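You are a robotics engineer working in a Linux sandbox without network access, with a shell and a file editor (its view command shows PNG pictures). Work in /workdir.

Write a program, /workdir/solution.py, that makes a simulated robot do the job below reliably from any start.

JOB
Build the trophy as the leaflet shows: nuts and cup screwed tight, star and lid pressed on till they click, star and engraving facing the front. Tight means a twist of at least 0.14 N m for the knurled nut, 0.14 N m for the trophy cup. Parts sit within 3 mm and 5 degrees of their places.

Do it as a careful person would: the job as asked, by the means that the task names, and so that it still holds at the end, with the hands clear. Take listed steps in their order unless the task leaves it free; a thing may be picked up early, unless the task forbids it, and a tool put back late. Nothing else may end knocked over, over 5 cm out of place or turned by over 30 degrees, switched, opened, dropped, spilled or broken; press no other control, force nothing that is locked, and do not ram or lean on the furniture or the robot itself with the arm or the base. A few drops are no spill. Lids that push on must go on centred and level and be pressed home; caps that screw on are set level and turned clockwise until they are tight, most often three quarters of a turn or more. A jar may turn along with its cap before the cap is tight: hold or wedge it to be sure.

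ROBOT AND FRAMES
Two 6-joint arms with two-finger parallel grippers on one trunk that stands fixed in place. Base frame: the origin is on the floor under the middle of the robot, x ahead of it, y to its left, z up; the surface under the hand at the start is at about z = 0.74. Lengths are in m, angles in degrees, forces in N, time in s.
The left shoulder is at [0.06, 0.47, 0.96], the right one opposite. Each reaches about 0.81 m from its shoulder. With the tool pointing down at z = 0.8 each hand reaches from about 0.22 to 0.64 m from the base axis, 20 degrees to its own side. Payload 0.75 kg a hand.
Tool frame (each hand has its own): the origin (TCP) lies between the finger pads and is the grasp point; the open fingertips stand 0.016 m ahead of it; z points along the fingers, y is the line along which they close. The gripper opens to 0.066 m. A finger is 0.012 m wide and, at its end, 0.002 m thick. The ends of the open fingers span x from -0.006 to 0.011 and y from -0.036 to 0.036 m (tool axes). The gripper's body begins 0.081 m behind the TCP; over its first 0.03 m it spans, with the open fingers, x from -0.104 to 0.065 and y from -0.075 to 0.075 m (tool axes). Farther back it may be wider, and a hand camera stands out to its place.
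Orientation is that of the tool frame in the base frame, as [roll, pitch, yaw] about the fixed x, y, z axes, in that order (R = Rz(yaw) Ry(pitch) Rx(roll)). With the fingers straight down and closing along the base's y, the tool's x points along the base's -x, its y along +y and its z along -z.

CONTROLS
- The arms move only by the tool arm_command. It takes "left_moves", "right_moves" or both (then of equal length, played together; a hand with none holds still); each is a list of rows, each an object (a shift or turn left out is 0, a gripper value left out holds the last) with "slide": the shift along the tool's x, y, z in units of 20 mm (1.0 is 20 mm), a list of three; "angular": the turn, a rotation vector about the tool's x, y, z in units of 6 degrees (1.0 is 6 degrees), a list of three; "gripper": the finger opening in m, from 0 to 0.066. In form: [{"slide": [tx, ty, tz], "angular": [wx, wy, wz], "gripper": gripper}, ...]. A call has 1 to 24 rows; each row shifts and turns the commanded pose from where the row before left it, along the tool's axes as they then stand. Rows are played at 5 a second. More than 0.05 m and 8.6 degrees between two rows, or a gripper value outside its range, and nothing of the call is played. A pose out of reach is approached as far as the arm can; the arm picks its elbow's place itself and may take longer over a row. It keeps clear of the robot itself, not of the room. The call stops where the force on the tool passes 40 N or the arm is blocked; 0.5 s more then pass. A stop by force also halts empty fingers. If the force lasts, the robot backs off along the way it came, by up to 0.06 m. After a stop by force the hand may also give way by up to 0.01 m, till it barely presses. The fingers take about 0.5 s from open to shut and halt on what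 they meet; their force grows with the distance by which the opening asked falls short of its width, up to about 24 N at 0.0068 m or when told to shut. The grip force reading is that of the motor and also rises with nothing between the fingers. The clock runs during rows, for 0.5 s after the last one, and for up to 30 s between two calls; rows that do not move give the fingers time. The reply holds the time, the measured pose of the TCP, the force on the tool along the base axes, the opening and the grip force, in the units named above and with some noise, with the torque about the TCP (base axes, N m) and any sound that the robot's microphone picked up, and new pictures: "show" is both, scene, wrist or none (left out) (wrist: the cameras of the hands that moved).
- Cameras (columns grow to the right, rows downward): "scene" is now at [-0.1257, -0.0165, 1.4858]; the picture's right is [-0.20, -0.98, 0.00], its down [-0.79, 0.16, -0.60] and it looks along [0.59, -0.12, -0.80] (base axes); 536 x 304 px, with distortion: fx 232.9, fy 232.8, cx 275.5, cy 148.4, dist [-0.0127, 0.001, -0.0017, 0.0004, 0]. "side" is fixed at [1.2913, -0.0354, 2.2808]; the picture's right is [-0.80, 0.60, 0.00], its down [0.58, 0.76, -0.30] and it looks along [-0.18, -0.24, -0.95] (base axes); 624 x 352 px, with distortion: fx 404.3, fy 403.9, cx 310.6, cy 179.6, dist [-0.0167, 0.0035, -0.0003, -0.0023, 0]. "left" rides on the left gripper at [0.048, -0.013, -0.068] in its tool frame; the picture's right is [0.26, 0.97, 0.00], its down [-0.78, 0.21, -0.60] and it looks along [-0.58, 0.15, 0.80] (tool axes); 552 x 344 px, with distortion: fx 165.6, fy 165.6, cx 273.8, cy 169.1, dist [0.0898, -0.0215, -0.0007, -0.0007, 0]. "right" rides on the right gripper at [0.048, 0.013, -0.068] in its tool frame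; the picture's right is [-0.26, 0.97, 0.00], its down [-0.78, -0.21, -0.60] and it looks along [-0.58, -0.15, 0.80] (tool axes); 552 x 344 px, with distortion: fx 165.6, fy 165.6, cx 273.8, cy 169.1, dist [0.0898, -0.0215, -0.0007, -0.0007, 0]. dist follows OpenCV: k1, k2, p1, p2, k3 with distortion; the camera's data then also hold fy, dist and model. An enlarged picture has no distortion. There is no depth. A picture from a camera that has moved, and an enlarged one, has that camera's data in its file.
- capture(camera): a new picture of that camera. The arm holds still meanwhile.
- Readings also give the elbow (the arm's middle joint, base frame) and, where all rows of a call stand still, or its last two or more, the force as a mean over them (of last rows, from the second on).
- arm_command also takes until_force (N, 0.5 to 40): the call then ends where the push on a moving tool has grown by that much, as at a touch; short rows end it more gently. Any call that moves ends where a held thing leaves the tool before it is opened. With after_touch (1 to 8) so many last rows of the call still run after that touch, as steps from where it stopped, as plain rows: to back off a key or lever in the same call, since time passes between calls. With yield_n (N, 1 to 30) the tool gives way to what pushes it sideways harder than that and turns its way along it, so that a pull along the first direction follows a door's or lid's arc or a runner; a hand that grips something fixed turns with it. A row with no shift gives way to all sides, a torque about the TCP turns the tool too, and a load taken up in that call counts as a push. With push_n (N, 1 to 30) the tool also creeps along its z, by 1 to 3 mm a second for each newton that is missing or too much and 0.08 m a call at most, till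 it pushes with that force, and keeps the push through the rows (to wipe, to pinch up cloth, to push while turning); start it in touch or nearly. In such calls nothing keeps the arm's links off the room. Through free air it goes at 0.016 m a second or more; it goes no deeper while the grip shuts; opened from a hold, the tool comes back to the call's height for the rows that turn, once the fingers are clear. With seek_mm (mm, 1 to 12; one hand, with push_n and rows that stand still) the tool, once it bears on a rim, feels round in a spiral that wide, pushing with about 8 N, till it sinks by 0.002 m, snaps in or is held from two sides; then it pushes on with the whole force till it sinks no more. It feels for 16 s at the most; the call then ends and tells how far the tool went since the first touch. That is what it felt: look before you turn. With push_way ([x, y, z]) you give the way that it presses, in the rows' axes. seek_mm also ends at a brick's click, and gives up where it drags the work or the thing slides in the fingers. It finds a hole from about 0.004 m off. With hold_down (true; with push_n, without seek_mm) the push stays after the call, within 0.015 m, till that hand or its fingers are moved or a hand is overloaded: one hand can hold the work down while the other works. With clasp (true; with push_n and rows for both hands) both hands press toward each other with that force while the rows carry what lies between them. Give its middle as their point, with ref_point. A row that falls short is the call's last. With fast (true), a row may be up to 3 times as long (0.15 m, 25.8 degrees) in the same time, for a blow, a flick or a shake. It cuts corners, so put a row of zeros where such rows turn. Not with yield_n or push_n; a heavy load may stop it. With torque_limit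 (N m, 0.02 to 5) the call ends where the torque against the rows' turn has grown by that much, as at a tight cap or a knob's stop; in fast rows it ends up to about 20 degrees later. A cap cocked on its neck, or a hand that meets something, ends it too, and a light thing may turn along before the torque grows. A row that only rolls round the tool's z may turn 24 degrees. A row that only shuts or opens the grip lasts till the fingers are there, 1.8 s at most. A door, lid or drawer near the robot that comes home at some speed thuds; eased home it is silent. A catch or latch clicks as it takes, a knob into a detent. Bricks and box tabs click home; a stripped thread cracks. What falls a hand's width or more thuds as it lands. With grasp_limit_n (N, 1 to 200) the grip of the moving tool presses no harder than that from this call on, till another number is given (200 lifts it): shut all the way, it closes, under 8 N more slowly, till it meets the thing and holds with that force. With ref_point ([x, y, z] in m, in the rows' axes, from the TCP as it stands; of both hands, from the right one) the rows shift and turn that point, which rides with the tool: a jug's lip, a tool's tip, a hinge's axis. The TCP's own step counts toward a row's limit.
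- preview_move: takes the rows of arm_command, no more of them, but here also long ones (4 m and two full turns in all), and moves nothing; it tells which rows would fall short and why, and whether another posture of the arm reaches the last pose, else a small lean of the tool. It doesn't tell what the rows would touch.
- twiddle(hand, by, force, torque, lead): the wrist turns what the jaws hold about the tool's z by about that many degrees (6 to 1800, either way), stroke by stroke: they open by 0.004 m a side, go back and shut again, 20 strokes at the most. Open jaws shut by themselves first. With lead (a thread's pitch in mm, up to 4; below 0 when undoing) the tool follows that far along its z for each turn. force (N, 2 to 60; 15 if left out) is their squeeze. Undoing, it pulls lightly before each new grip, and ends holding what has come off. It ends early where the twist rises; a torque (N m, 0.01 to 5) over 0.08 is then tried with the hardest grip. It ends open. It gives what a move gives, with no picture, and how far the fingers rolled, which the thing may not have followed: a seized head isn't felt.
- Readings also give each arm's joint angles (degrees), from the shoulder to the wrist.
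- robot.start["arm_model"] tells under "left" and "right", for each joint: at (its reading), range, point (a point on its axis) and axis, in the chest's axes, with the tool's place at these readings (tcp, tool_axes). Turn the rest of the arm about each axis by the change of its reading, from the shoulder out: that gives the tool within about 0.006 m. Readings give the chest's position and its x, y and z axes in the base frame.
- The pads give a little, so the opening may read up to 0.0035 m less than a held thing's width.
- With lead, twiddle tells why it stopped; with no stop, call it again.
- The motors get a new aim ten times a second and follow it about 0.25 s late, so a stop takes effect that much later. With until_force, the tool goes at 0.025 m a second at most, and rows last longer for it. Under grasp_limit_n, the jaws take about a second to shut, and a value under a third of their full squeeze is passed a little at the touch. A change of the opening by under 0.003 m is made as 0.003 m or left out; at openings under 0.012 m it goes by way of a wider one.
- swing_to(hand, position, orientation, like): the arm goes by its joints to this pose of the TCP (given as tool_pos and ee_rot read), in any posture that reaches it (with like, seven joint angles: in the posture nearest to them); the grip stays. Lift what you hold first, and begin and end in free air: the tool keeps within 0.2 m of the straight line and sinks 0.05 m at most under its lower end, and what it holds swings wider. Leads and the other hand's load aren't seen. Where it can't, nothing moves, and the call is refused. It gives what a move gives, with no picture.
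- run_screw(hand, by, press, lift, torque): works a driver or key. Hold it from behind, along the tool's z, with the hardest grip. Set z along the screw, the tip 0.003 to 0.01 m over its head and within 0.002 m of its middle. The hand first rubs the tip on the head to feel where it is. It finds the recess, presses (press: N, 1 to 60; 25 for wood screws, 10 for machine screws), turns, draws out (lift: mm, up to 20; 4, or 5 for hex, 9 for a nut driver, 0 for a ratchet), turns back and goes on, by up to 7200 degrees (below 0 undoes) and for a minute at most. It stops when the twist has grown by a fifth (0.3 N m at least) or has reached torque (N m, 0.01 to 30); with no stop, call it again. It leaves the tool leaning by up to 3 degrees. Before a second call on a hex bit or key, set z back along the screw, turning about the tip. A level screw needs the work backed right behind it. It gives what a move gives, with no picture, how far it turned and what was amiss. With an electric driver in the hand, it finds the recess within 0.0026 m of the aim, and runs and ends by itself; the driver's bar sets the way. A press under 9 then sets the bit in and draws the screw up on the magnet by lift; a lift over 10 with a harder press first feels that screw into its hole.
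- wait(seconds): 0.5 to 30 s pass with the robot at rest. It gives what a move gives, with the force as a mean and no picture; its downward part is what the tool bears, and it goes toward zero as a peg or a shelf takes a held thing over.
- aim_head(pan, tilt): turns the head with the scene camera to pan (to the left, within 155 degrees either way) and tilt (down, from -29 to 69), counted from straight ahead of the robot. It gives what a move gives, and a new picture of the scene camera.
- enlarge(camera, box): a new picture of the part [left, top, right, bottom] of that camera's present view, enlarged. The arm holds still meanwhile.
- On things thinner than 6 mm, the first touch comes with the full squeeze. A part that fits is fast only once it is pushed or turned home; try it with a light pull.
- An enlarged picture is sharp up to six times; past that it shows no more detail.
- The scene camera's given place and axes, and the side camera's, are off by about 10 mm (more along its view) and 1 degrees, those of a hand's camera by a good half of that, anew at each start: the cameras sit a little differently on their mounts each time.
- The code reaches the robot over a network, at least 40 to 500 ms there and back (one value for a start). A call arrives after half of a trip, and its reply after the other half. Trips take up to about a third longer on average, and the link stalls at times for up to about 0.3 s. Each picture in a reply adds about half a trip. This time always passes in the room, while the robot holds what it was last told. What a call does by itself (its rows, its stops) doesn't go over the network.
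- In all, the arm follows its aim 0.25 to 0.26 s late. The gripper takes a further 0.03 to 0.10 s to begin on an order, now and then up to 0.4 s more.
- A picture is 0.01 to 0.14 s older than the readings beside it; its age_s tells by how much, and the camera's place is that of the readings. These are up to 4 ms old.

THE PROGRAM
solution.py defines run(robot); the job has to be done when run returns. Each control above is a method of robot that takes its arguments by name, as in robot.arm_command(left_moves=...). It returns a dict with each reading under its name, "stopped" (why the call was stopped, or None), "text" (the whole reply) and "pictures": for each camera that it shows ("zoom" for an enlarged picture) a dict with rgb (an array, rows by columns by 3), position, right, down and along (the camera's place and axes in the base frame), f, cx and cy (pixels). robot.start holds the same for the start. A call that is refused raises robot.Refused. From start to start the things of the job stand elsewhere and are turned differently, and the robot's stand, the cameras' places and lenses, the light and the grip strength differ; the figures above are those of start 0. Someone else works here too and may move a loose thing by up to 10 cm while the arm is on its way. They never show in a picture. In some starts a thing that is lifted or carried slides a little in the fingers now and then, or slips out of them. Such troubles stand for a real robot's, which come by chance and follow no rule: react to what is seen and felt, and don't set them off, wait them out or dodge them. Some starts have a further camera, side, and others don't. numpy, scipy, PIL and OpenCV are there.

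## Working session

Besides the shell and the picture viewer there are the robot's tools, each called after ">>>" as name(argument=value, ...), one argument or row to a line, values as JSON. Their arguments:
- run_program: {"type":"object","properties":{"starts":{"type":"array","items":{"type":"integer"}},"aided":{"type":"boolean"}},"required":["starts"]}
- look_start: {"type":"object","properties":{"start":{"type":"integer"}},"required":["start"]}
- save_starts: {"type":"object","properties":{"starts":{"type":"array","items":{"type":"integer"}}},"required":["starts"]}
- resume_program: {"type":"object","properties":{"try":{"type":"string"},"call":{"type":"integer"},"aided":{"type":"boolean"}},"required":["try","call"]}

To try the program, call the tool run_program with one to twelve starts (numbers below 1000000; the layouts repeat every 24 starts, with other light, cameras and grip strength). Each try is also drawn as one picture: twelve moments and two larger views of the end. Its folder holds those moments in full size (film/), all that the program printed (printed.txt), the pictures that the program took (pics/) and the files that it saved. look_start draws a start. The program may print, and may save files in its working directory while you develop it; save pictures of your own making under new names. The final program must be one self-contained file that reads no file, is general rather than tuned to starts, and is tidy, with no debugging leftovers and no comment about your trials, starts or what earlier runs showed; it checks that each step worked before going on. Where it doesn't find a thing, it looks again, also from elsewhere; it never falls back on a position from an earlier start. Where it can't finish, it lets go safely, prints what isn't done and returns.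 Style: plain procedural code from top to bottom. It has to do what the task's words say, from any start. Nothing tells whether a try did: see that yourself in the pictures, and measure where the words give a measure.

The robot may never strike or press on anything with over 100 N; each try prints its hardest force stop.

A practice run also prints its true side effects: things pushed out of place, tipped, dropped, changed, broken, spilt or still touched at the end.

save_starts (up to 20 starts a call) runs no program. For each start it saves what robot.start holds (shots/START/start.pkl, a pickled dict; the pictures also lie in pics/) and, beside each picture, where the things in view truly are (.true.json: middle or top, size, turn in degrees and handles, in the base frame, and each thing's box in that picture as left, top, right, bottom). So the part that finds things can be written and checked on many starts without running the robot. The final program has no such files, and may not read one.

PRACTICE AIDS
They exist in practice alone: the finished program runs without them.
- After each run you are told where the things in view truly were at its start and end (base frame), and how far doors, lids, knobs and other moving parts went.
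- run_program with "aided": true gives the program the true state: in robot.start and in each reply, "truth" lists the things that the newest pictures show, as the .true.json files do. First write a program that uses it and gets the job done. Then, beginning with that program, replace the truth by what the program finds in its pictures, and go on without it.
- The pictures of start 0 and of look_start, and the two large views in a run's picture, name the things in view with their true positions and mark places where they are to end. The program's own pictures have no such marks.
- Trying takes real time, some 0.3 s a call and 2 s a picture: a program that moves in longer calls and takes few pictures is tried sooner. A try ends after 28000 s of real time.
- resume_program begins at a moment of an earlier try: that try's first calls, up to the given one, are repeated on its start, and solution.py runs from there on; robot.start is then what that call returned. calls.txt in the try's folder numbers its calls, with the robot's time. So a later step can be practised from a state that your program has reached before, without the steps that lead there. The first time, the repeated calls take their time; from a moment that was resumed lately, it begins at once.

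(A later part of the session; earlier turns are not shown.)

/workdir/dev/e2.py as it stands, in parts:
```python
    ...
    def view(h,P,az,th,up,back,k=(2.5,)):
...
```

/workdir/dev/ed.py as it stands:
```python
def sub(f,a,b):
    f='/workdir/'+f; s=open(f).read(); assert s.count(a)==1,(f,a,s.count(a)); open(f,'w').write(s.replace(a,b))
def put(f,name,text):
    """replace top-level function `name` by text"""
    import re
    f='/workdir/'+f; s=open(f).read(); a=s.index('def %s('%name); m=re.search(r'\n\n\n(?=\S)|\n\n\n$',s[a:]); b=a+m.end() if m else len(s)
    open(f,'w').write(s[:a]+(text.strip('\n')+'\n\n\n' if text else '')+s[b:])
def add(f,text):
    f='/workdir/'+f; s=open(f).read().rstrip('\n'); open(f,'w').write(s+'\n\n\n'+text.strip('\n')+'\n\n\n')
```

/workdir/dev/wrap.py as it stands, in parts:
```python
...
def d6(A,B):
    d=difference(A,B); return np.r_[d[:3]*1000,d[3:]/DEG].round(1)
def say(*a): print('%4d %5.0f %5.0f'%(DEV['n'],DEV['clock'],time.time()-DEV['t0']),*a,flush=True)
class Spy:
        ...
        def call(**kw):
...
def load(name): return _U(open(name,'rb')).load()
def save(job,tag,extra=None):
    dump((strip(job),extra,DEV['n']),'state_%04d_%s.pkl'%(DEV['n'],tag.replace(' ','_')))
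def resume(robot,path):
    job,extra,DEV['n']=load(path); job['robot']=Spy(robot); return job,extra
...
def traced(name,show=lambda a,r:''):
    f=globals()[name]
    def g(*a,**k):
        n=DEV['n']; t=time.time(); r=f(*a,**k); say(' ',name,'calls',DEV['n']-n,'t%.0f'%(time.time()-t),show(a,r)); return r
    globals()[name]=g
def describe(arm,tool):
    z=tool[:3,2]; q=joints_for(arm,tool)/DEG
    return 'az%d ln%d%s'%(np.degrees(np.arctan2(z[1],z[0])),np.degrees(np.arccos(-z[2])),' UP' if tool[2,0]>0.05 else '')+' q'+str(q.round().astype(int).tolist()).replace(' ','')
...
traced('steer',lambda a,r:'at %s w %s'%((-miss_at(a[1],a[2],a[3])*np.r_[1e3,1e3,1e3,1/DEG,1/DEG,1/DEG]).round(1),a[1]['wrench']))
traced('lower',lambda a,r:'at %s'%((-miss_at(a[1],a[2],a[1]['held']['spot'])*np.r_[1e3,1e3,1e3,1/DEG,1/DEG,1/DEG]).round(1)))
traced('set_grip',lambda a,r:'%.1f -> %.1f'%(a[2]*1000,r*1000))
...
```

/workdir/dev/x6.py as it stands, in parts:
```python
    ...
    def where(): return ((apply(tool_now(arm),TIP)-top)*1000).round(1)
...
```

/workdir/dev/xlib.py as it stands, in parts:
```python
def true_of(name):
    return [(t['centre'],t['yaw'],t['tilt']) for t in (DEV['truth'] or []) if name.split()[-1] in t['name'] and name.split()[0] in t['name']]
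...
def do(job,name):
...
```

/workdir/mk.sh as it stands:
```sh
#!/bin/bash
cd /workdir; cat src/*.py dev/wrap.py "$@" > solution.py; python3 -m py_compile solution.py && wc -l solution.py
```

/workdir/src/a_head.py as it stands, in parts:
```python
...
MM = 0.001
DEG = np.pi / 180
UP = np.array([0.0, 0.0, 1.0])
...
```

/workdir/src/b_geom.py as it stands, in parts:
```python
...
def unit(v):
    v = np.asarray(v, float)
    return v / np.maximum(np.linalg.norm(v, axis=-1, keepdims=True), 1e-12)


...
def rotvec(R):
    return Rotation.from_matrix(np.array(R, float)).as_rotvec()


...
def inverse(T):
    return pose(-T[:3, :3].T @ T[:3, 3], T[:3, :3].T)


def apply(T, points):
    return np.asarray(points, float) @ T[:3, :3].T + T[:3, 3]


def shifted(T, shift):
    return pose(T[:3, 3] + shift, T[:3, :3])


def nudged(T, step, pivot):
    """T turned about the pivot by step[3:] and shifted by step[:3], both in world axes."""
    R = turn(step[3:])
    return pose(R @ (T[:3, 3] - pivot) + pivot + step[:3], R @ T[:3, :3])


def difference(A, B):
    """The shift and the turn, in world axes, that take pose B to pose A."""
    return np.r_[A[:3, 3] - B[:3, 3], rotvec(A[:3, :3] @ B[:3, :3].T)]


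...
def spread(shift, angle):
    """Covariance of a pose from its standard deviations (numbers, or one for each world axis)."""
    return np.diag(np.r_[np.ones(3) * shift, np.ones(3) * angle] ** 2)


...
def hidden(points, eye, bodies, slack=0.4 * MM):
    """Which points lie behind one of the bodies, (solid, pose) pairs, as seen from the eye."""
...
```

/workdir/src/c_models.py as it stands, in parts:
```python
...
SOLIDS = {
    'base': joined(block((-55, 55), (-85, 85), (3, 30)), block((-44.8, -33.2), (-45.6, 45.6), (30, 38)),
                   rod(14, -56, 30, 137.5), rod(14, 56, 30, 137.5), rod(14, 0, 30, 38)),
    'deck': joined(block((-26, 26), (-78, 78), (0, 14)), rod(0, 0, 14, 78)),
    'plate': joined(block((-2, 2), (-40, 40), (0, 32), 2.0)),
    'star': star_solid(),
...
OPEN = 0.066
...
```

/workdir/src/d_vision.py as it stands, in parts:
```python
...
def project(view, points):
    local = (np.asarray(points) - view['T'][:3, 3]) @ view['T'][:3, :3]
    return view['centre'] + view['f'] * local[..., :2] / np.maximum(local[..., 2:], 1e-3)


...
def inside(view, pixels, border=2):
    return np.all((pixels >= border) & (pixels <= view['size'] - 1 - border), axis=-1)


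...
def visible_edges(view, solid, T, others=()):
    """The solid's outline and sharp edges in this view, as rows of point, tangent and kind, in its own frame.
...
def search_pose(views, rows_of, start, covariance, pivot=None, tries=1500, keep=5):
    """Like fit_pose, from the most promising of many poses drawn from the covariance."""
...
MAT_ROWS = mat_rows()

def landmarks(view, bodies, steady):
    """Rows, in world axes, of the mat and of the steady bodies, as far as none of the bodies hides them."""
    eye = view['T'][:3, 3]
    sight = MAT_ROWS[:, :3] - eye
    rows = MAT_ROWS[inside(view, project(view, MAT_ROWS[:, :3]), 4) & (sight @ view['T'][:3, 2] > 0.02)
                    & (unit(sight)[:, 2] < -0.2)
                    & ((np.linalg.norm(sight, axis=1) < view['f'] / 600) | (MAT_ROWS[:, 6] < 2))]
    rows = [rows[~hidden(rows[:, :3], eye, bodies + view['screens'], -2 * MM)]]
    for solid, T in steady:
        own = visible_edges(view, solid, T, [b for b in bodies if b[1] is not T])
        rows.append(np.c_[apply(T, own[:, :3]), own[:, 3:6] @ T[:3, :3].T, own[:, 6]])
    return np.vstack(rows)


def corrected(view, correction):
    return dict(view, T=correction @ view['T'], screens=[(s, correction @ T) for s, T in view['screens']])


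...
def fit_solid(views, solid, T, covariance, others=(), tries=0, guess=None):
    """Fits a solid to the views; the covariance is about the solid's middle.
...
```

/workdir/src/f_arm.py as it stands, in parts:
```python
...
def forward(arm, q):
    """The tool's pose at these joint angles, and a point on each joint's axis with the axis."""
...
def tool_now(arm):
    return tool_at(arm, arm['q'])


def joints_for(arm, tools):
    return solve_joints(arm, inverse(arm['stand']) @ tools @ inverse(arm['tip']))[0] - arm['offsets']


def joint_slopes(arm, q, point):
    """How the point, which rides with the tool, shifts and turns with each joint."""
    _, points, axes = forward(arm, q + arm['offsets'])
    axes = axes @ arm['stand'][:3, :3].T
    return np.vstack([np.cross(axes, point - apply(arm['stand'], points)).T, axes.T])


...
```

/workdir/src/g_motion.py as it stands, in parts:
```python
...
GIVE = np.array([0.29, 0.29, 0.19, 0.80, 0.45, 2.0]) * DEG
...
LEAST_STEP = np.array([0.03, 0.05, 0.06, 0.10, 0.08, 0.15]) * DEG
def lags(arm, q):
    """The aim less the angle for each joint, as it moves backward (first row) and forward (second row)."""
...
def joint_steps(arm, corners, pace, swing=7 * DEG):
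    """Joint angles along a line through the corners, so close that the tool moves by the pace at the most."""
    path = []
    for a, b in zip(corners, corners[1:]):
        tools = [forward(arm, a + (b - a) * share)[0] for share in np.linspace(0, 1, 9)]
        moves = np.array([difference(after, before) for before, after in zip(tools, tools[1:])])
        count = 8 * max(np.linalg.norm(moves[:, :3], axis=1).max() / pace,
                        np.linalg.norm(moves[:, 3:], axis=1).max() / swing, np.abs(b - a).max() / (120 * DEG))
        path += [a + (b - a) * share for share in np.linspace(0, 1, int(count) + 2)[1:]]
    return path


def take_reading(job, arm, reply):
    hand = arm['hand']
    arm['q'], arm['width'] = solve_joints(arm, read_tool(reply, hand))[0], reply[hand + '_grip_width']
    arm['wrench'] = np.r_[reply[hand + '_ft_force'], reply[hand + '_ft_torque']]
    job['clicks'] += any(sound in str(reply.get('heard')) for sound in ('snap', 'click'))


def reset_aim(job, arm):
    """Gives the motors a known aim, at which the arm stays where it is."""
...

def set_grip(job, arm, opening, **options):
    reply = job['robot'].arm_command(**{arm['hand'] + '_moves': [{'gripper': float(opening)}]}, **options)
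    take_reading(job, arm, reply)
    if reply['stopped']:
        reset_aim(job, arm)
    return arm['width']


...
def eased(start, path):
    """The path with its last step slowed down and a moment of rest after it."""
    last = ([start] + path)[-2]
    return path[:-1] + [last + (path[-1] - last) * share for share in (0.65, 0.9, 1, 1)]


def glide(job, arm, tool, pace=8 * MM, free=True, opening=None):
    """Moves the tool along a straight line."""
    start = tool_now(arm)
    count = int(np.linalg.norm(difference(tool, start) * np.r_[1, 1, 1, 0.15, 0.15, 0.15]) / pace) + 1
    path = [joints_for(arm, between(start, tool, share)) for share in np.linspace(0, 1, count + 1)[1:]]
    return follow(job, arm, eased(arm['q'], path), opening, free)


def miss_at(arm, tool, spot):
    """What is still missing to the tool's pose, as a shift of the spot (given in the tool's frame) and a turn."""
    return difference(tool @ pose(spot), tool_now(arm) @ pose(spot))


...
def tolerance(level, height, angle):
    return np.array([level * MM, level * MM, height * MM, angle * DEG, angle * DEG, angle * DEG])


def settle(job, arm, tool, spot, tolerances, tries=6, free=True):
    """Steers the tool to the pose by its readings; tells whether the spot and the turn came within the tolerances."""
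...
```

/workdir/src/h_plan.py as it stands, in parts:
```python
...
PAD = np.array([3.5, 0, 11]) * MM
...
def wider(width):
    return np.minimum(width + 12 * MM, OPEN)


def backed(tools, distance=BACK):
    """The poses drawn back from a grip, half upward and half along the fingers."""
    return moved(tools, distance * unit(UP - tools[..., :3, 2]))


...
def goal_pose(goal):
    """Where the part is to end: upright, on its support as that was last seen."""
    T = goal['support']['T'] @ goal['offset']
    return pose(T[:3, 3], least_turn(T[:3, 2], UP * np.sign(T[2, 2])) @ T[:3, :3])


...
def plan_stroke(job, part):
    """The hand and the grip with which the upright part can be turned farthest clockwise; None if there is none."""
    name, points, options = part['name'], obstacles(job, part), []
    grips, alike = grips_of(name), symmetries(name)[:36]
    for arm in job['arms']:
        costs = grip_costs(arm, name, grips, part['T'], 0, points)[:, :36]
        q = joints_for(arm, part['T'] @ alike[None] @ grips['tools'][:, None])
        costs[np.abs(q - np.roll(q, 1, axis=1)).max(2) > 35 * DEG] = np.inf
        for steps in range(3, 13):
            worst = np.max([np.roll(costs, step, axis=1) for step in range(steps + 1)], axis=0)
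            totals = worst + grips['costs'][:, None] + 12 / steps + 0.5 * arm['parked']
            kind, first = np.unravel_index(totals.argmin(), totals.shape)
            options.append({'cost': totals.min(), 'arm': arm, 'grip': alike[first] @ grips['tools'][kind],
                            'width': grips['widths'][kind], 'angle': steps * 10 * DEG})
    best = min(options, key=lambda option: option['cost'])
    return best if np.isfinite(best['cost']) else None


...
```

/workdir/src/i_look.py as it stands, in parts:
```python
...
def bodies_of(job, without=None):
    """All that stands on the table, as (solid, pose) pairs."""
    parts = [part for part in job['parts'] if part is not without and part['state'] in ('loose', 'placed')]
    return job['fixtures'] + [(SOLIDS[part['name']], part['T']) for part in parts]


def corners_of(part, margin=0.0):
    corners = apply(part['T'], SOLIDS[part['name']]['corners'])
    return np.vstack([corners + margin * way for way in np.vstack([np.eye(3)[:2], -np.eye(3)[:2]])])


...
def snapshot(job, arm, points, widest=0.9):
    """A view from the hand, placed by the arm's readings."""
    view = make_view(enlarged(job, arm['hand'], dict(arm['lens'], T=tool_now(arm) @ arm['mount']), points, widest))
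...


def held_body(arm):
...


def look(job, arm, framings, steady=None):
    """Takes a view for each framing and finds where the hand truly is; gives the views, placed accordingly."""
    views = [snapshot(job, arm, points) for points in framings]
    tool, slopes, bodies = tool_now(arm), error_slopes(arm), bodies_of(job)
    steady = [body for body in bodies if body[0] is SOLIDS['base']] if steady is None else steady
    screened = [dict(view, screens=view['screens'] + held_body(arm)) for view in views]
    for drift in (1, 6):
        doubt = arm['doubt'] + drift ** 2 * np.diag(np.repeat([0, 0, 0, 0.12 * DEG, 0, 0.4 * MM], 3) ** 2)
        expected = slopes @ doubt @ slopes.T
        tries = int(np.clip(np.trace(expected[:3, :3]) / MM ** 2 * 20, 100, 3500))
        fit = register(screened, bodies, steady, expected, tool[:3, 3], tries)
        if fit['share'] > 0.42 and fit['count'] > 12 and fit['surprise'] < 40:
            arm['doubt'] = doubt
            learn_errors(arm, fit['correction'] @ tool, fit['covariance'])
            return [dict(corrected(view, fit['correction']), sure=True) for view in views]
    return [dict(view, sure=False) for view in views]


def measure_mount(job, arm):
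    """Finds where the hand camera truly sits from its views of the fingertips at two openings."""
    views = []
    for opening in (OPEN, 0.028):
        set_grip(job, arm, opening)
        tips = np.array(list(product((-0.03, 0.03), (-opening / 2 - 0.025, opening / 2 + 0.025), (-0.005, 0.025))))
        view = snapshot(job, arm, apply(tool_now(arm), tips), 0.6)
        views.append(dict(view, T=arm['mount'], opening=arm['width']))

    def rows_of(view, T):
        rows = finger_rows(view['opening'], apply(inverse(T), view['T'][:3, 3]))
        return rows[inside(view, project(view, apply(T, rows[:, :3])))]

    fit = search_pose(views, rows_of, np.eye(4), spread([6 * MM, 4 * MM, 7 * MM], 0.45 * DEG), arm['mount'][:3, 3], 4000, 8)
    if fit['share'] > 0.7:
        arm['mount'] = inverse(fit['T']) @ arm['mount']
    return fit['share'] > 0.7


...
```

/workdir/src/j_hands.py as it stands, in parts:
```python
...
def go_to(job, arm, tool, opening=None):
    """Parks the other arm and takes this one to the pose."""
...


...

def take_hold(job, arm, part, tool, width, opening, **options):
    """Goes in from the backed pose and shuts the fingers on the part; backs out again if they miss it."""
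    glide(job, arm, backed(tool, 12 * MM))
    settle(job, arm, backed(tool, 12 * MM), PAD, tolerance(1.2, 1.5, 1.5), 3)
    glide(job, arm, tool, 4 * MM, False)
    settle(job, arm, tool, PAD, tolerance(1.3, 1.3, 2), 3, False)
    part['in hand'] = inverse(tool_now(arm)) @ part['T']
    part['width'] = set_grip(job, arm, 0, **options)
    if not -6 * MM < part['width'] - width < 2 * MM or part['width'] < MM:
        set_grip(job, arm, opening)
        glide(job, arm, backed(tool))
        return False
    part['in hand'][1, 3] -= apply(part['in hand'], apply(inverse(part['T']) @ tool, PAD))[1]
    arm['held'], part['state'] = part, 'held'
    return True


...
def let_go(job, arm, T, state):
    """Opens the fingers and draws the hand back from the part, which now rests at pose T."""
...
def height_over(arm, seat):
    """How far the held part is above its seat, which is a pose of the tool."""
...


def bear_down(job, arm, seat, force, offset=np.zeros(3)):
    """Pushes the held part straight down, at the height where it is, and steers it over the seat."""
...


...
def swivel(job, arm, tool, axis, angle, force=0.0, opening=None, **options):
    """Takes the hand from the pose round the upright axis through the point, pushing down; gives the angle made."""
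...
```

```bash
cd /workdir
cd dev; python3 - <<'EOF'
from ed import *
put('src/g_motion.py','play','''
def rows_to(arm, aims, speed=1.0):
    """The rows that take the joints' aims through these; a speed over 1 needs a fast call."""
    aims = [arm['aim']] + joint_steps(arm, [arm['aim']] + aims, 0.047 * speed, 8.3 * DEG * speed)
    tools = [forward(arm, aim)[0] for aim in aims]
    steps = [inverse(before) @ after for before, after in zip(tools, tools[1:])]
    arm['aim'], arm['parked'] = aims[-1], False
    return [{'slide': (step[:3, 3] / 0.02).tolist(), 'angular': (rotvec(step[:3, :3]) / (6 * DEG)).tolist()}
            for step in steps]


def play(job, arm, rows, **options):
    """Sends the rows; tells whether they were played to their end."""
    for first in range(0, len(rows), 24):
        reply = job['robot'].arm_command(**{arm['hand'] + '_moves': rows[first:first + 24]}, **options)
        take_reading(job, arm, reply)
        arm['stop'] = reply['stopped']
        if reply['stopped'] or 'out of reach' in reply['text']:
            reset_aim(job, arm)
            return False
    return True
''')
put('src/g_motion.py','set_grip','''
def set_grip(job, arm, opening):
    play(job, arm, [{'gripper': float(opening)}])
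    return arm['width']
''')
put('src/g_motion.py','follow','''
def aims_along(arm, start, path, push=np.zeros(6)):
    """The aims with which the joints go through the path and push with these torques; their last angles and ways."""
    wanted, ways, aim, aims = start, np.zeros(6), arm['aim'], []
    for q, torques in zip(path, np.broadcast_to(push, (len(path), 6))):
        moving = np.abs(q - wanted) > LEAST_STEP
        wanted, ways = np.where(moving, q, wanted), np.where(moving, np.sign(q - wanted), ways)
        back, ahead = lags(arm, wanted)
        inset = np.minimum((ahead - back) / 2, 0.4 * DEG)
        leads = np.where(ways == 0, np.sign(torques), ways)
        aim = np.select([leads < 0, leads > 0], [wanted + back, wanted + ahead],
                        np.clip(aim, wanted + back + inset, wanted + ahead - inset))
        aims.append(aim + GIVE * torques)
    return aims, wanted, ways


def follow(job, arm, path, opening=None, free=True, push=np.zeros(6), **options):
    """Takes the joints through the path, setting the opening as it begins; free says that nothing is touched."""
    aims, wanted, ways = aims_along(arm, arm['q'], path, push)
    rows = rows_to(arm, aims)
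    if opening is not None:
        rows[0]['gripper'] = float(opening)
    played = play(job, arm, rows, **options)
    if played and free:
        shares = np.array([np.select([ways == way, ways == -way], [0.6, 0.3]) for way in (-1, 1)])
        arm['trim'] = (arm['trim'] + shares * (wanted - arm['q'])).clip(-0.7 * DEG, 0.7 * DEG)
    return played
''')
sub('src/j_hands.py',"def take_hold(job, arm, part, tool, width, opening, **options):","def take_hold(job, arm, part, tool, width, opening):")
sub('src/j_hands.py',"set_grip(job, arm, 0, **options)","set_grip(job, arm, 0)")
add('src/j_hands.py','''
def arc(arm, tool, axis, angles):
    """The joint angles that take the tool clockwise round the upright axis through the point."""
    return [joints_for(arm, nudged(tool, np.r_[0, 0, 0, -angle * UP], axis)) for angle in angles]


def quick_stroke(job, arm, tool, axis, angle, width, pace=20 * DEG):
    """From the pose with open fingers: grips lightly, turns clockwise, opens and swings back."""
    speeds = np.r_[0.55, np.ones(int(angle / pace)), 0.55]
    angles = angle * np.r_[0, np.cumsum(speeds)] / speeds.sum()
    path = arc(arm, tool, axis, angles)
    rows = [{'gripper': width - 3.5 * MM}] + rows_to(arm, aims_along(arm, arm['q'], path[1:])[0], 3)
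    rows += [{'gripper': min(width + 10 * MM, OPEN)}] + rows_to(arm, aims_along(arm, path[-1], path[-2::-1])[0], 3)
    return play(job, arm, rows, fast=True)
''')
EOF
cd ..; cat > dev/x7.py <<'EOF'
@guarded
def run(robot):
    job,(m,seat)=resume(robot,'/workdir/runs/022_start9/state_0229_nut_entered.pkl'); arm,goal,part=m['arm'],m['goal'],m['part']
    axis=goal_pose(goal)[:3,3]
    def peek():
        snapshot(job,arm,corners_of(part,.02)); say('TRUE',[t for t in true_of('nut') if t[0][2]>.85],true_of('base'))
    def height():
        v=look(job,arm,[corners_of(part,.04)]); T=fit_solid(v,SOLIDS['nut'],part['T'],spread(1.5*MM,.3*DEG),bodies_of(job,part))['T']
        part['T']=shifted(goal_pose(goal),(T[2,3]-axis[2])*UP); say('TRUE',[t for t in true_of('nut') if t[0][2]>.85],true_of('base'))
    swivel(job,arm,shifted(seat,height_over(arm,seat)*UP),axis,-50*DEG,3)
    let_go(job,arm,shifted(goal_pose(goal),6.5*MM*UP),'placed'); height()
    s=plan_stroke(job,part); arm=s['arm']; say(arm['hand'],describe(arm,part['T']@s['grip']),s['angle']/DEG,s['cost'])
    tool=part['T']@s['grip']
    go_to(job,arm,backed(tool),wider(s['width'])); height(); tool=part['T']@s['grip']
    glide(job,arm,backed(tool,12*MM)); settle(job,arm,backed(tool,12*MM),PAD,tolerance(1.2,1.5,1.5),3); glide(job,arm,tool,4*MM)
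    for k in range(22):
        tool=part['T']@s['grip']; pace=(14,14,14,20,20,20,26,26,26)[k] if k<9 else 20
        ok=quick_stroke(job,arm,tool,axis,s['angle'],s['width'],pace*DEG)
        say('stroke',k,pace,ok,(-miss_at(arm,tool,PAD)*np.r_[1e3,1e3,1e3,1/DEG,1/DEG,1/DEG]).round(1),arm['width'])
        if k%3==2: height()
        elif k<9: peek()
    save(job,'nut_turned',(m,s))
EOF
./mk.sh dev/xlib.py dev/x7.py
```

```text
1873 solution.py
```

>>> resume_program(
  try="022_start9",
  call=229,
  aided=true,
)

```text
start 9: the program ran to its end; ended at 617 s after 64 calls; force stops 0; side effects: none; picture: runs/025_start9/film.png
truly, at the start (base frame, m): wide column foot middle [0.448, -0.038, 0.758], turned -70.0 degrees; tall column middle [0.447, 0.266, 0.787], turned -65.0 degrees; wide column foot middle [0.554, -0.15, 0.758], turned -167.0 degrees; tall column middle [0.653, 0.164, 0.787], turned 117.0 degrees; upper deck middle [0.69, 0.325, 0.799], turned -90.0 degrees; small riser middle [0.529, -0.302, 0.759], turned -159.0 degrees; short column middle [0.486, -0.357, 0.768], turned -89.0 degrees; flat collar middle [0.634, -0.39, 0.756], turned -2.0 degrees; engraved plate middle [0.595, 0.335, 0.768], turned -90.0 degrees; knurled nut middle [0.5, 0.285, 0.758], turned -90.0 degrees; knurled nut middle [0.5, -0.215, 0.758], turned -90.0 degrees; star ornament middle [0.415, 0.067, 0.755], turned -93.0 degrees; trophy cup middle [0.695, -0.165, 0.785], turned -90.0 degrees; trophy lid middle [0.685, -0.252, 0.771], turned 147.0 degrees; trophy base middle [0.56, 0.035, 0.821], turned -90.0 degrees
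truly, at the end (base frame, m): wide column foot middle [0.575, 0.09, 0.788], turned -99.0 degrees; tall column middle [0.575, 0.089, 0.829], turned -140.0 degrees; wide column foot middle [0.573, -0.023, 0.788], turned -106.0 degrees; tall column middle [0.573, -0.023, 0.829], turned 144.0 degrees; upper deck middle [0.573, 0.033, 0.903], turned -91.0 degrees; small riser middle [0.529, -0.302, 0.759], turned -159.0 degrees; short column middle [0.486, -0.357, 0.768], turned -89.0 degrees; flat collar middle [0.634, -0.39, 0.756], turned -2.0 degrees; engraved plate middle [0.52, 0.035, 0.798], turned -91.0 degrees; knurled nut middle [0.5, 0.285, 0.758], turned -90.0 degrees; knurled nut middle [0.573, -0.023, 0.886], turned 45.0 degrees; star ornament middle [0.575, 0.033, 0.813], turned 85.0 degrees; trophy cup middle [0.695, -0.165, 0.785], turned -90.0 degrees; trophy lid middle [0.685, -0.252, 0.771], turned 147.0 degrees; trophy base middle [0.561, 0.034, 0.821], turned -91.0 degrees; red job board middle [0.705, 0.035, 0.75], turned -90.0 degrees
su0 moved [-0.2 -0.  -0.8  0.1 -0.1  0. ] at [-130.7  -55.7  130.5] tilt 0.1 t0.0
 263   522   323 TRUE [([0.574, -0.021, 0.889], -97.0, 0)] [([0.56, 0.035, 0.821], -90.0, 0)]
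 265   530   349 stroke 9 20 True [-1.8 -1.4 -1.2 -0.1 -0.1 -0.2] 0.0345
 267   537   378 stroke 10 20 True [-1.9  0.4 -1.  -0.   0.  -0.3] 0.0345
 269   544   413 stroke 11 20 True [-2.6  0.  -0.8 -0.2 -0.1 -0.3] 0.0345
 270   544   414    reg sh0.69 n137 su1 corr [ 0.5 -0.1 -0.3 -0.   0.  -0. ] sd [0.18 0.24 0.21] tries 100 t0.0
 270   544   414    fit height nut sh0.95 n143 su0 moved [-0.1 -0.4 -0.6  0.  -0.  -0. ] at [-130.7  -56.2  129.9] tilt 0.0 t0.0
 270   544   414 TRUE [([0.574, -0.022, 0.888], 41.0, 0)] [([0.56, 0.034, 0.821], -91.0, 0)]
 272   552   448 stroke 12 20 True [-2.8 -0.7 -1.4 -0.1 -0.2 -0.4] 0.0345
 274   559   473 stroke 13 20 True [-2.2 -0.2 -2.6 -0.  -0.3 -0.4] 0.0345
 276   566   505 stroke 14 20 True [-2.1 -1.1 -1.3 -0.2 -0.  -0.5] 0.0345
 277   566   506    reg sh0.69 n132 su0 corr [-0.2 -0.  -0.1  0.   0.  -0. ] sd [0.19 0.24 0.19] tries 100 t0.0
 277   566   506    fit height nut sh0.93 n143 su0 moved [ 0.  -0.2 -0.8  0.1 -0.1  0. ] at [-130.5  -55.9  129.1] tilt 0.1 t0.0
 277   566   506 TRUE [([0.574, -0.022, 0.888], -174.0, 0)] [([0.56, 0.034, 0.821], -91.0, 0)]
 279   573   529 stroke 15 20 True [-2.4 -0.7 -2.  -0.2 -0.2 -0.4] 0.0345
 281   580   551 stroke 16 20 True [-2.1  0.1 -2.5 -0.1 -0.2 -0.1] 0.0345
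 283   587   583 stroke 17 20 True [-2.1 -0.3 -1.7 -0.1 -0.1 -0.1] 0.0348
 284   587   584    reg sh0.67 n132 su0 corr [-0.  -0.1  0.1  0.  -0.1  0. ] sd [0.22 0.23 0.2 ] tries 100 t0.0
 284   587   584    fit height nut sh0.94 n144 su1 moved [-0.3 -0.6 -0.7  0.1 -0.1  0. ] at [-130.8  -56.3  128.4] tilt 0.1 t0.0
 284   587   584 TRUE [([0.574, -0.022, 0.887], -35.0, 0)] [([0.561, 0.034, 0.821], -91.0, 0)]
 286   595   610 stroke 18 20 True [-1.8  0.5 -2.7 -0.1 -0.1 -0.3] 0.0345
 288   602   648 stroke 19 20 True [-2.8  1.  -2.9 -0.1 -0.1 -0.2] 0.0345
 290   609   677 stroke 20 20 True [-2.1  1.2 -2.2 -0.2  0.  -0.3] 0.0345
 291   609   678    reg sh0.64 n135 su0 corr [-0.1 -0.1 -0.1 -0.   0.1 -0. ] sd [0.22 0.23 0.21] tries 100 t0.0
 291   609   678    fit height nut sh0.95 n143 su1 moved [-0.2 -0.9 -0.6  0.1 -0.1 -0. ] at [-130.8  -56.6  127.8] tilt 0.1 t0.0
 291   609   678 TRUE [([0.574, -0.023, 0.887], 114.0, 0)] [([0.561, 0.034, 0.821], -91.0, 0)]
 293   617   710 stroke 21 20 True [-2.9  1.7 -2.1  0.  -0.2 -0. ] 0.0345
 293   617   710 end
```

```bash
cd /workdir; grep -e stroke -e TRUE -e 'fit h' -e right runs/025_start9/printed.txt | head -32 | cut -c1-150; python3 - <<'EOF'
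import pickle
L=pickle.load(open('runs/025_start9/calls.pkl','rb'))
for n,name,kw,r in L:
    if 264<=n<=267: print(n,name,r.get('clock'),[(round(sum(a*a for a in x.get('angular',[0]))**.5*6,1),x.get('gripper')) for x in kw.get('right_moves',[])])
print(L[-1][3]['text'])
EOF
```

```text
 234   445    40    fit height nut sh0.95 n143 su0 moved [-0.5 -0.2  0.5  0.  -0.1 -0. ] at [-131.   -55.9  132.7] tilt 0.1 t0.0
 234   445    40 TRUE [([0.574, -0.021, 0.891], -167.0, 0)] [([0.56, 0.035, 0.821], -90.0, 0)]
 234   445    43 right az80 ln44 q[31,55,42,41,57,-63] 80.0 3.5369819488133607
 235   453    49   travel calls 1 t7 right True left [-1.1  0.3  0.1  0.1  0.1  0.2]
 236   453    50    fit height nut sh0.94 n144 su1 moved [ 0.   0.8 -0.6 -0.1  0.1 -0. ] at [-130.5  -55.   132.1] tilt 0.1 t0.0
 236   453    50 TRUE [([0.574, -0.021, 0.891], -167.0, 0)] [([0.56, 0.035, 0.821], -90.0, 0)]
 241   466    77 stroke 0 14 True [-0.8 -0.8 -2.9  0.  -0.  -0.5] 0.0345
 242   466    79 TRUE [([0.574, -0.021, 0.891], 112.0, 0)] [([0.56, 0.035, 0.821], -90.0, 0)]
 244   473   105 stroke 1 14 True [-1.  -1.3 -2.  -0.3 -0.  -0.4] 0.0345
 245   473   106 TRUE [([0.574, -0.021, 0.89], 45.0, 0)] [([0.56, 0.035, 0.821], -90.0, 0)]
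 247   480   133 stroke 2 14 True [-1.5 -0.9 -2.9 -0.   0.4 -0.2] 0.0345
 248   480   134    fit height nut sh0.95 n144 su0 moved [-0.1  0.3 -0.3  0.  -0.1  0. ] at [-130.6  -55.5  131.7] tilt 0.1 t0.0
 248   480   134 TRUE [([0.574, -0.021, 0.89], -28.0, 0)] [([0.56, 0.035, 0.821], -90.0, 0)]
 250   488   176 stroke 3 20 True [-0.8 -1.7 -1.4 -0.1 -0.1 -0.3] 0.0348
 251   488   177 TRUE [([0.574, -0.021, 0.89], -102.0, 0)] [([0.56, 0.035, 0.821], -90.0, 0)]
 253   496   206 stroke 4 20 True [-2.  -1.6 -1.6 -0.2  0.  -0.3] 0.0345
 254   496   208 TRUE [([0.574, -0.021, 0.89], -180.0, 0)] [([0.56, 0.035, 0.821], -90.0, 0)]
 256   503   235 stroke 5 20 True [-0.9 -1.4 -1.4 -0.1  0.1 -0.4] 0.0345
 257   503   236    fit height nut sh0.94 n144 su0 moved [-0.4  0.  -0.5  0.  -0.1  0. ] at [-130.9  -55.7  131.3] tilt 0.1 t0.0
 257   503   236 TRUE [([0.574, -0.021, 0.89], 113.0, 0)] [([0.56, 0.035, 0.821], -90.0, 0)]
 258   510   261 stroke 6 26 True [-0.9 -1.1 -2.6  0.   0.  -0.3] 0.0345
 259   510   262 TRUE [([0.574, -0.021, 0.889], 45.0, 0)] [([0.56, 0.035, 0.821], -90.0, 0)]
 260   516   299 stroke 7 26 True [-0.5 -1.5 -2.1  0.   0.2 -0.5] 0.0345
 261   516   300 TRUE [([0.574, -0.021, 0.889], -28.0, 0)] [([0.56, 0.035, 0.821], -90.0, 0)]
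 262   522   322 stroke 8 26 True [-1.2 -0.  -1.3  0.1 -0.1 -0.3] 0.0345
 263   522   323    fit height nut sh0.93 n144 su0 moved [-0.2 -0.  -0.8  0.1 -0.1  0. ] at [-130.7  -55.7  130.5] tilt 0.1 t0.0
 263   522   323 TRUE [([0.574, -0.021, 0.889], -97.0, 0)] [([0.56, 0.035, 0.821], -90.0, 0)]
 265   530   349 stroke 9 20 True [-1.8 -1.4 -1.2 -0.1 -0.1 -0.2] 0.0345
 267   537   378 stroke 10 20 True [-1.9  0.4 -1.  -0.   0.  -0.3] 0.0345
 269   544   413 stroke 11 20 True [-2.6  0.  -0.8 -0.2 -0.1 -0.3] 0.0345
 270   544   414    fit height nut sh0.95 n143 su0 moved [-0.1 -0.4 -0.6  0.  -0.  -0. ] at [-130.7  -56.2  129.9] tilt 0.0 t0.0
 270   544   414 TRUE [([0.574, -0.022, 0.888], 41.0, 0)] [([0.56, 0.034, 0.821], -91.0, 0)]
264 arm_command 528.6 [(0.0, np.float64(0.0207)), (8.9, None), (8.5, None), (7.6, None), (5.8, None), (5.5, None), (5.2, None), (5.3, None), (5.5, None), (5.8, None), (7.5, None), (8.3, None), (8.6, None), (0.0, np.float64(0.0342)), (8.8, None), (8.3, None), (7.5, None), (5.8, None), (5.4, None), (5.1, None), (5.3, None), (5.5, None), (5.7, None), (7.6, None)]
265 arm_command 529.8 [(8.5, None), (8.8, None)]
266 arm_command 535.7 [(0.0, np.float64(0.0207)), (8.9, None), (8.5, None), (7.6, None), (5.8, None), (5.5, None), (5.2, None), (5.3, None), (5.5, None), (5.8, None), (7.5, None), (8.3, None), (8.6, None), (0.0, np.float64(0.0342)), (8.8, None), (8.3, None), (7.5, None), (5.8, None), (5.4, None), (5.1, None), (5.3, None), (5.5, None), (5.7, None), (7.6, None)]
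267 arm_command 536.9 [(8.5, None), (8.8, None)]
clock: 616.7
left_tool_pos: [0.2768, 0.5195, 1.0517]
left_ee_rot: [-180.0, 0.6, -179.8]
left_ft_force: [-0.1, 0.0, 0.5]
left_ft_torque: [-0.04, -0.02, 0.0]
left_grip_width: 0.0188
left_finger_force: 0.1
left_joint angles: [-13.0, -26.3, 0.0, 117.0, 0.1, 88.7, -12.8]
left_elbow: [-0.0169, 0.4522, 1.255]
right_tool_pos: [0.5721, -0.0269, 0.9005]
right_ee_rot: [178.0, 45.6, -101.5]
right_ft_force: [-24.4, -14.7, -1.0]
right_ft_torque: [-0.01, -0.24, -0.19]
right_grip_width: 0.0345
right_finger_force: 0.2
right_joint angles: [31.6, 54.7, 0.0, 43.9, 41.1, 55.9, -63.7]
right_elbow: [0.2979, -0.3238, 1.0848]
right joints allow a turn about the tool's z of: [230.0, -110.0]
chest position: [-0.0001, 0.0, 0.9601]
chest axes: [[1.0, 0.0, 0.0], [0.0, 1.0, 0.0], [0.0, 0.0, 1.0]]
head pan, tilt: [-0.1, 48.0]
```

```bash
cd /workdir
cd dev; python3 - <<'EOF'
from ed import *
sub('src/g_motion.py',"np.abs(b - a).max() / (120 * DEG))","np.abs(b - a).max() / (16 * swing))")
sub('src/g_motion.py',"""    played = play(job, arm, rows, **options)
    if played and free:
        shares = np.array([np.select([ways == way, ways == -way], [0.6, 0.3]) for way in (-1, 1)])
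        arm['trim'] = (arm['trim'] + shares * (wanted - arm['q'])).clip(-0.7 * DEG, 0.7 * DEG)
    return played
""","""    played = play(job, arm, rows, **options)
    if played and free:
        learn_lags(arm, wanted, ways)
    return played
""")
sub('src/g_motion.py',"def follow(",'''def learn_lags(arm, wanted, ways):
    shares = np.array([np.select([ways == way, ways == -way], [0.6, 0.3]) for way in (-1, 1)])
    arm['trim'] = (arm['trim'] + shares * (wanted - arm['q'])).clip(-0.7 * DEG, 0.7 * DEG)


def follow(''')
sub('src/h_plan.py',"for steps in range(3, 13):","for steps in range(3, 15):")
sub('src/h_plan.py',"12 / steps","30 / steps")
# landmarks split
put('src/d_vision.py','landmarks','''
def body_rows(view, bodies, shown):
    """The visible edges of the shown bodies, in world axes."""
    rows = [np.zeros((0, 7))]
    for solid, T in shown:
        own = visible_edges(view, solid, T, [body for body in bodies if body[1] is not T])
        rows.append(np.c_[apply(T, own[:, :3]), own[:, 3:6] @ T[:3, :3].T, own[:, 6]])
    return np.vstack(rows)


def landmarks(view, bodies, steady):
    """Rows, in world axes, of the mat and of the steady bodies, as far as none of the bodies hides them."""
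    eye = view['T'][:3, 3]
    sight = MAT_ROWS[:, :3] - eye
    rows = MAT_ROWS[inside(view, project(view, MAT_ROWS[:, :3]), 4) & (sight @ view['T'][:3, 2] > 0.02)
                    & (unit(sight)[:, 2] < -0.2)
                    & ((np.linalg.norm(sight, axis=1) < view['f'] / 600) | (MAT_ROWS[:, 6] < 2))]
    return np.vstack([rows[~hidden(rows[:, :3], eye, bodies + view['screens'], -2 * MM)], body_rows(view, bodies, steady)])
''')
sub('src/i_look.py',"    steady = [body for body in bodies if body[0] is SOLIDS['base']] if steady is None else steady\n","    steady = trophy_frame(job) if steady is None else steady\n")
sub('src/i_look.py',"def corners_of(",'''def trophy_frame(job):
    """The trophy's straight-edged parts, which serve as landmarks."""
    return [(SOLIDS[part['name']], part['T']) for part in job['parts']
            if part['state'] == 'placed' and part['name'] in ('base', 'deck')]


def corners_of(''')
sub('src/i_look.py',"def measure_mount(",'''def look_at_trophy(job, arm, points):
    """A view that shows the points and the base; it follows the trophy, which slides a little as it is worked on."""
    base = job['base']
    views = look(job, arm, [np.vstack([points, corners_of(base, 0.03)])], [])
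    bodies, frame = bodies_of(job) + held_body(arm), trophy_frame(job)
    fit = search_pose(views, lambda seen, T: body_rows(corrected(seen, inverse(T)), bodies, frame), np.eye(4),
                      spread([1.5 * MM, 1.5 * MM, 0.3 * MM], [0.05 * DEG, 0.05 * DEG, DEG]), base['T'][:3, 3], 500, 2)
    if views[0]['sure'] and fit['share'] > 0.55 and fit['count'] > 150:
        slide = difference(fit['T'] @ base['T'], base['T']) * [1, 1, 0, 0, 0, 1]
        pivot = base['T'][:3, 3]
        for part in job['parts']:
            if part['state'] == 'placed':
                part['T'] = nudged(part['T'], slide, pivot)
    return views


def measure_mount(''')
put('src/j_hands.py','swivel','')
put('src/j_hands.py','quick_stroke','''
def twist(job, arm, axis, angle, force, **options):
    """Turns the gripped part clockwise while pushing it down; tells whether the turn went to its end."""
    path = arc(arm, tool_now(arm), axis, np.linspace(0, angle, int(angle / (7 * DEG)) + 2)[1:])
    push = np.array([joint_slopes(arm, q, axis).T @ np.r_[-force * UP, 0, 0, 0] for q in path])
    return follow(job, arm, path, None, False, push, **options)


def quick_stroke(job, arm, tool, axis, angle, width):
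    """From the pose, with open fingers: grips lightly, turns clockwise, opens and swings back."""
    speeds = np.r_[0.6, np.ones(int(angle / (21 * DEG))), 0.6]
    path = arc(arm, tool, axis, angle * np.r_[0, np.cumsum(speeds)] / speeds.sum())
    rows = [{'gripper': width - 3.5 * MM}] + rows_to(arm, aims_along(arm, arm['q'], path[1:])[0], 3)
    aims, wanted, ways = aims_along(arm, path[-1], eased(path[-1], path[-2::-1])[:-1])
    rows += [{'gripper': min(width + 10 * MM, OPEN)}] + rows_to(arm, aims, 3)
    played = play(job, arm, rows, fast=True)
    if played:
        learn_lags(arm, wanted, ways)
    return played


def go_in(job, arm, tool):
    """Takes the open fingers from the backed pose round the part."""
    glide(job, arm, backed(tool, 12 * MM))
    settle(job, arm, backed(tool, 12 * MM), PAD, tolerance(1.2, 1.5, 1.5), 3)
    glide(job, arm, tool, 4 * MM, False)
    settle(job, arm, tool, PAD, tolerance(1.3, 1.3, 2), 3, False)
''')
sub('src/j_hands.py',"""again if they miss it.\"\"\"
    glide(job, arm, backed(tool, 12 * MM))
    settle(job, arm, backed(tool, 12 * MM), PAD, tolerance(1.2, 1.5, 1.5), 3)
    glide(job, arm, tool, 4 * MM, False)
    settle(job, arm, tool, PAD, tolerance(1.3, 1.3, 2), 3, False)
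""","""again if they miss it.\"\"\"
    go_in(job, arm, tool)
""")
sub('dev/wrap.py',"traced('lower'","traced('look_at_trophy',lambda a,r:'base %s yaw %.1f'%(a[0]['base']['T'][:3,3]*1000,np.degrees(np.arctan2(a[0]['base']['T'][1,0],a[0]['base']['T'][0,0]))))\ntraced('quick_stroke',lambda a,r:'%s %s'%(r,(-miss_at(a[1],a[2],PAD)*np.r_[1e3,1e3,1e3,1/DEG,1/DEG,1/DEG]).round(1)))\ntraced('twist',lambda a,r:'%s w %s'%(r,a[1]['wrench']))\ntraced('lower'")
EOF
cd ..; cat >> dev/xlib.py <<'EOF'
def screw_test(job,m,seat,nmax=40):
    arm,goal,part=m['arm'],m['goal'],m['part']; name=part['name']
    def tr(): say('TRUE',[t for t in true_of(name) if t[0][2]>.85],true_of('base'))
    def peek(): snapshot(job,arm,corners_of(part,.02)); tr()
    def height():
        v=look_at_trophy(job,arm,corners_of(part,.02)); T=fit_solid(v,SOLIDS[name],part['T'],spread(1.5*MM,.3*DEG),bodies_of(job,part))['T']
        h=(T-goal_pose(goal))[2,3]; part['T']=shifted(goal_pose(goal),h*UP); tr(); return h
    for F in (3,4): bear_down(job,arm,seat,F)
    twist(job,arm,goal_pose(goal)[:3,3],50*DEG,3)
    let_go(job,arm,shifted(goal_pose(goal),((tool_now(arm)@part['in hand'])-goal_pose(goal))[2,3]*UP),'placed'); height()
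    s=plan_stroke(job,part); arm=s['arm']; say(arm['hand'],describe(arm,part['T']@s['grip']),s['angle']/DEG,s['cost'])
    go_to(job,arm,backed(part['T']@s['grip']),wider(s['width'])); h=height(); go_in(job,arm,part['T']@s['grip']); n=0
    while h>.5*MM and n<nmax:
        for k in range(1 if n<3 else int(np.clip(h/MM*2*np.pi/s['angle']-1,1,5))): quick_stroke(job,arm,part['T']@s['grip'],part['T'][:3,3],s['angle'],s['width']); n+=1
        h0,h=h,height()
        if n>5 and h<1.5*MM and h0-h<.05*MM: break
    save(job,name+'_down',(m,s))
    for n in range(5):
        tool=part['T']@s['grip']; settle(job,arm,tool,PAD,tolerance(1.2,1.3,2),3); set_grip(job,arm,s['width']-5.5*MM); t0=tool_now(arm)
        ok=twist(job,arm,part['T'][:3,3],s['angle']-25*DEG,1,torque_limit=.15); say('turned',d6(tool_now(arm),t0)); peek()
        if not ok: break
        set_grip(job,arm,wider(s['width'])); glide(job,arm,tool)
    set_grip(job,arm,0)
    for k in range(6):
        twist(job,arm,part['T'][:3,3],4*DEG,1); say('turned',d6(tool_now(arm),t0)); peek()
    follow(job,arm,[arm['q']],free=False); set_grip(job,arm,wider(s['width'])); glide(job,arm,backed(tool_now(arm))); height(); goal['done']=True; save(job,name)
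EOF
cat > dev/x8.py <<'EOF'
@guarded
def run(robot):
    job,(m,seat)=resume(robot,'/workdir/runs/022_start9/state_0229_nut_entered.pkl')
    screw_test(job,m,seat)
    for name in ('riser','short column','collar'): do(job,name)
    m,seat=do(job,'cup'); screw_test(job,m,seat)
    do(job,'lid')
EOF
./mk.sh dev/xlib.py dev/x8.py
```

```text
1923 solution.py
```

>>> resume_program(
  try="022_start9",
  call=229,
  aided=true,
)

```text
start 9: the program ran to its end; ended at 1166 s after 324 calls; force stops 1, the hardest at 40 N; side effects: none; picture: runs/026_start9/film.png
truly, at the start (base frame, m): wide column foot middle [0.448, -0.038, 0.758], turned -70.0 degrees; tall column middle [0.447, 0.266, 0.787], turned -65.0 degrees; wide column foot middle [0.554, -0.15, 0.758], turned -167.0 degrees; tall column middle [0.653, 0.164, 0.787], turned 117.0 degrees; upper deck middle [0.69, 0.325, 0.799], turned -90.0 degrees; small riser middle [0.529, -0.302, 0.759], turned -159.0 degrees; short column middle [0.486, -0.357, 0.768], turned -89.0 degrees; flat collar middle [0.634, -0.39, 0.756], turned -2.0 degrees; engraved plate middle [0.595, 0.335, 0.768], turned -90.0 degrees; knurled nut middle [0.5, 0.285, 0.758], turned -90.0 degrees; knurled nut middle [0.5, -0.215, 0.758], turned -90.0 degrees; star ornament middle [0.415, 0.067, 0.755], turned -93.0 degrees; trophy cup middle [0.695, -0.165, 0.785], turned -90.0 degrees; trophy lid middle [0.685, -0.252, 0.771], turned 147.0 degrees; trophy base middle [0.56, 0.035, 0.821], turned -90.0 degrees
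truly, at the end (base frame, m): wide column foot middle [0.644, 0.081, 0.788], turned -128.0 degrees; tall column middle [0.644, 0.081, 0.829], turned -169.0 degrees; wide column foot middle [0.587, -0.016, 0.788], turned -135.0 degrees; tall column middle [0.587, -0.016, 0.829], turned 114.0 degrees; upper deck middle [0.615, 0.032, 0.903], turned -120.0 degrees; small riser middle [0.614, 0.032, 0.885], turned -83.0 degrees; short column middle [0.614, 0.033, 0.908], turned -146.0 degrees; flat collar middle [0.614, 0.033, 0.928], turned 45.0 degrees; engraved plate middle [0.568, 0.06, 0.798], turned -119.0 degrees; knurled nut middle [0.5, 0.285, 0.758], turned -90.0 degrees; knurled nut middle [0.588, -0.017, 0.884], turned 18.0 degrees; star ornament middle [0.616, 0.032, 0.813], turned 57.0 degrees; trophy cup middle [0.615, 0.032, 0.969], turned -59.0 degrees; trophy lid middle [0.498, 0.123, 0.771], turned -72.0 degrees; trophy base middle [0.604, 0.039, 0.821], turned -119.0 degrees; red job board middle [0.705, 0.035, 0.75], turned -90.0 degrees
down calls 1 t5 F12 at [-1.1  2.1  0.6 -0.1  0.5  1.2] w [-8.7  -5.5  14.8   0.28 -0.53 -0.38]
 544  1154  2136   steer calls 1 t5 at [-2.5  2.9 -2.3 -0.2  0.6  1.5] w [ 4.4   4.5  22.7   0.06 -0.45 -0.22]
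 544  1154  2136   bear_down calls 1 t5 F16 at [-2.5  2.9 -1.7 -0.2  0.6  1.5] w [ 4.4   4.5  22.7   0.06 -0.45 -0.22]
 545  1156  2141   steer calls 1 t5 at [-9.4  7.7 -9.4 -0.9  1.   2.9] w [ 7.1   8.   27.5  -0.11 -0.5   0.08]
 545  1156  2141   bear_down calls 1 t5 F20 at [ -9.4   7.7 -11.1  -0.9   1.    2.9] w [ 7.1   8.   27.5  -0.11 -0.5   0.08]
 546  1157  2146   steer calls 1 t5 at [-10.1   6.3  -1.5  -1.2  -0.5   2.3] w [16.2  15.2  26.   -0.12 -0.49  0.32]
 546  1157  2146   bear_down calls 1 t5 F24 at [-10.1   6.3 -12.5  -1.2  -0.5   2.3] w [16.2  15.2  26.   -0.12 -0.49  0.32]
 547  1158  2151   steer calls 1 t5 at [-10.7   9.   -1.5  -1.5  -1.1   1.9] w [-2.6   1.8  36.1  -0.11 -0.56  0.2 ]
 547  1158  2151   bear_down calls 1 t5 F28 at [-10.7   9.  -14.   -1.5  -1.1   1.9] w [-2.6   1.8  36.1  -0.11 -0.56  0.2 ]
 548  1159  2158 TEXT stops so far: 1, the hardest at 40 N | stopped in row 2 (right hand): the force on the tool passed its limit at 40 N (the readings are from after the stop); the commanded pose is now the measured one
 548  1159  2158 STOPPED stopped in row 2 (right hand): the force on the tool passed its limit at 40 N (the readings are from after the stop); the commanded pose is now the measured one
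 549  1160  2163 TEXT stops so far: 1, the hardest at 40 N
 549  1160  2163   steer calls 2 t12 at [-16.1   9.2 -37.3  -3.3   1.2   3.1] w [-7.5  -5.2  -1.1   0.04  0.1   0.13]
 549  1160  2163   bear_down calls 2 t12 F31 at [-16.1   9.2 -51.4  -3.3   1.2   3.1] w [-7.5  -5.2  -1.1   0.04  0.1   0.13]
 550  1161  2166 TEXT stops so far: 1, the hardest at 40 N
 551  1163  2170 TEXT stops so far: 1, the hardest at 40 N
 551  1163  2170   set_grip calls 1 t4 28.5 -> 28.4
 552  1165  2174 TEXT stops so far: 1, the hardest at 40 N
 552  1165  2174   glide calls 1 t4 left [ 0.3  2.1 -0.9  0.2 -0.2  0.2]
 553  1165  2175    reg sh0.00 n0 su0 corr [0. 0. 0. 0. 0. 0.] sd [0.54 0.54 0.52] tries 100 t0.0
 553  1165  2175    reg sh0.00 n0 su0 corr [0. 0. 0. 0. 0. 0.] sd [2.43 2.43 2.42] tries 352 t0.0
 553  1165  2176    fit do lid sh0.27 n112 su0 moved [ 0.3 -0.2 -0.   0.3  0.1  0. ] at [-131.8   -3.   247.8] tilt 0.3 t0.0
 553  1165  2176 TRUE [([0.498, 0.123, 0.771], -72.0, 0)] base [([0.604, 0.039, 0.821], -119.0, 0)]
 553  1165  2176 end
```

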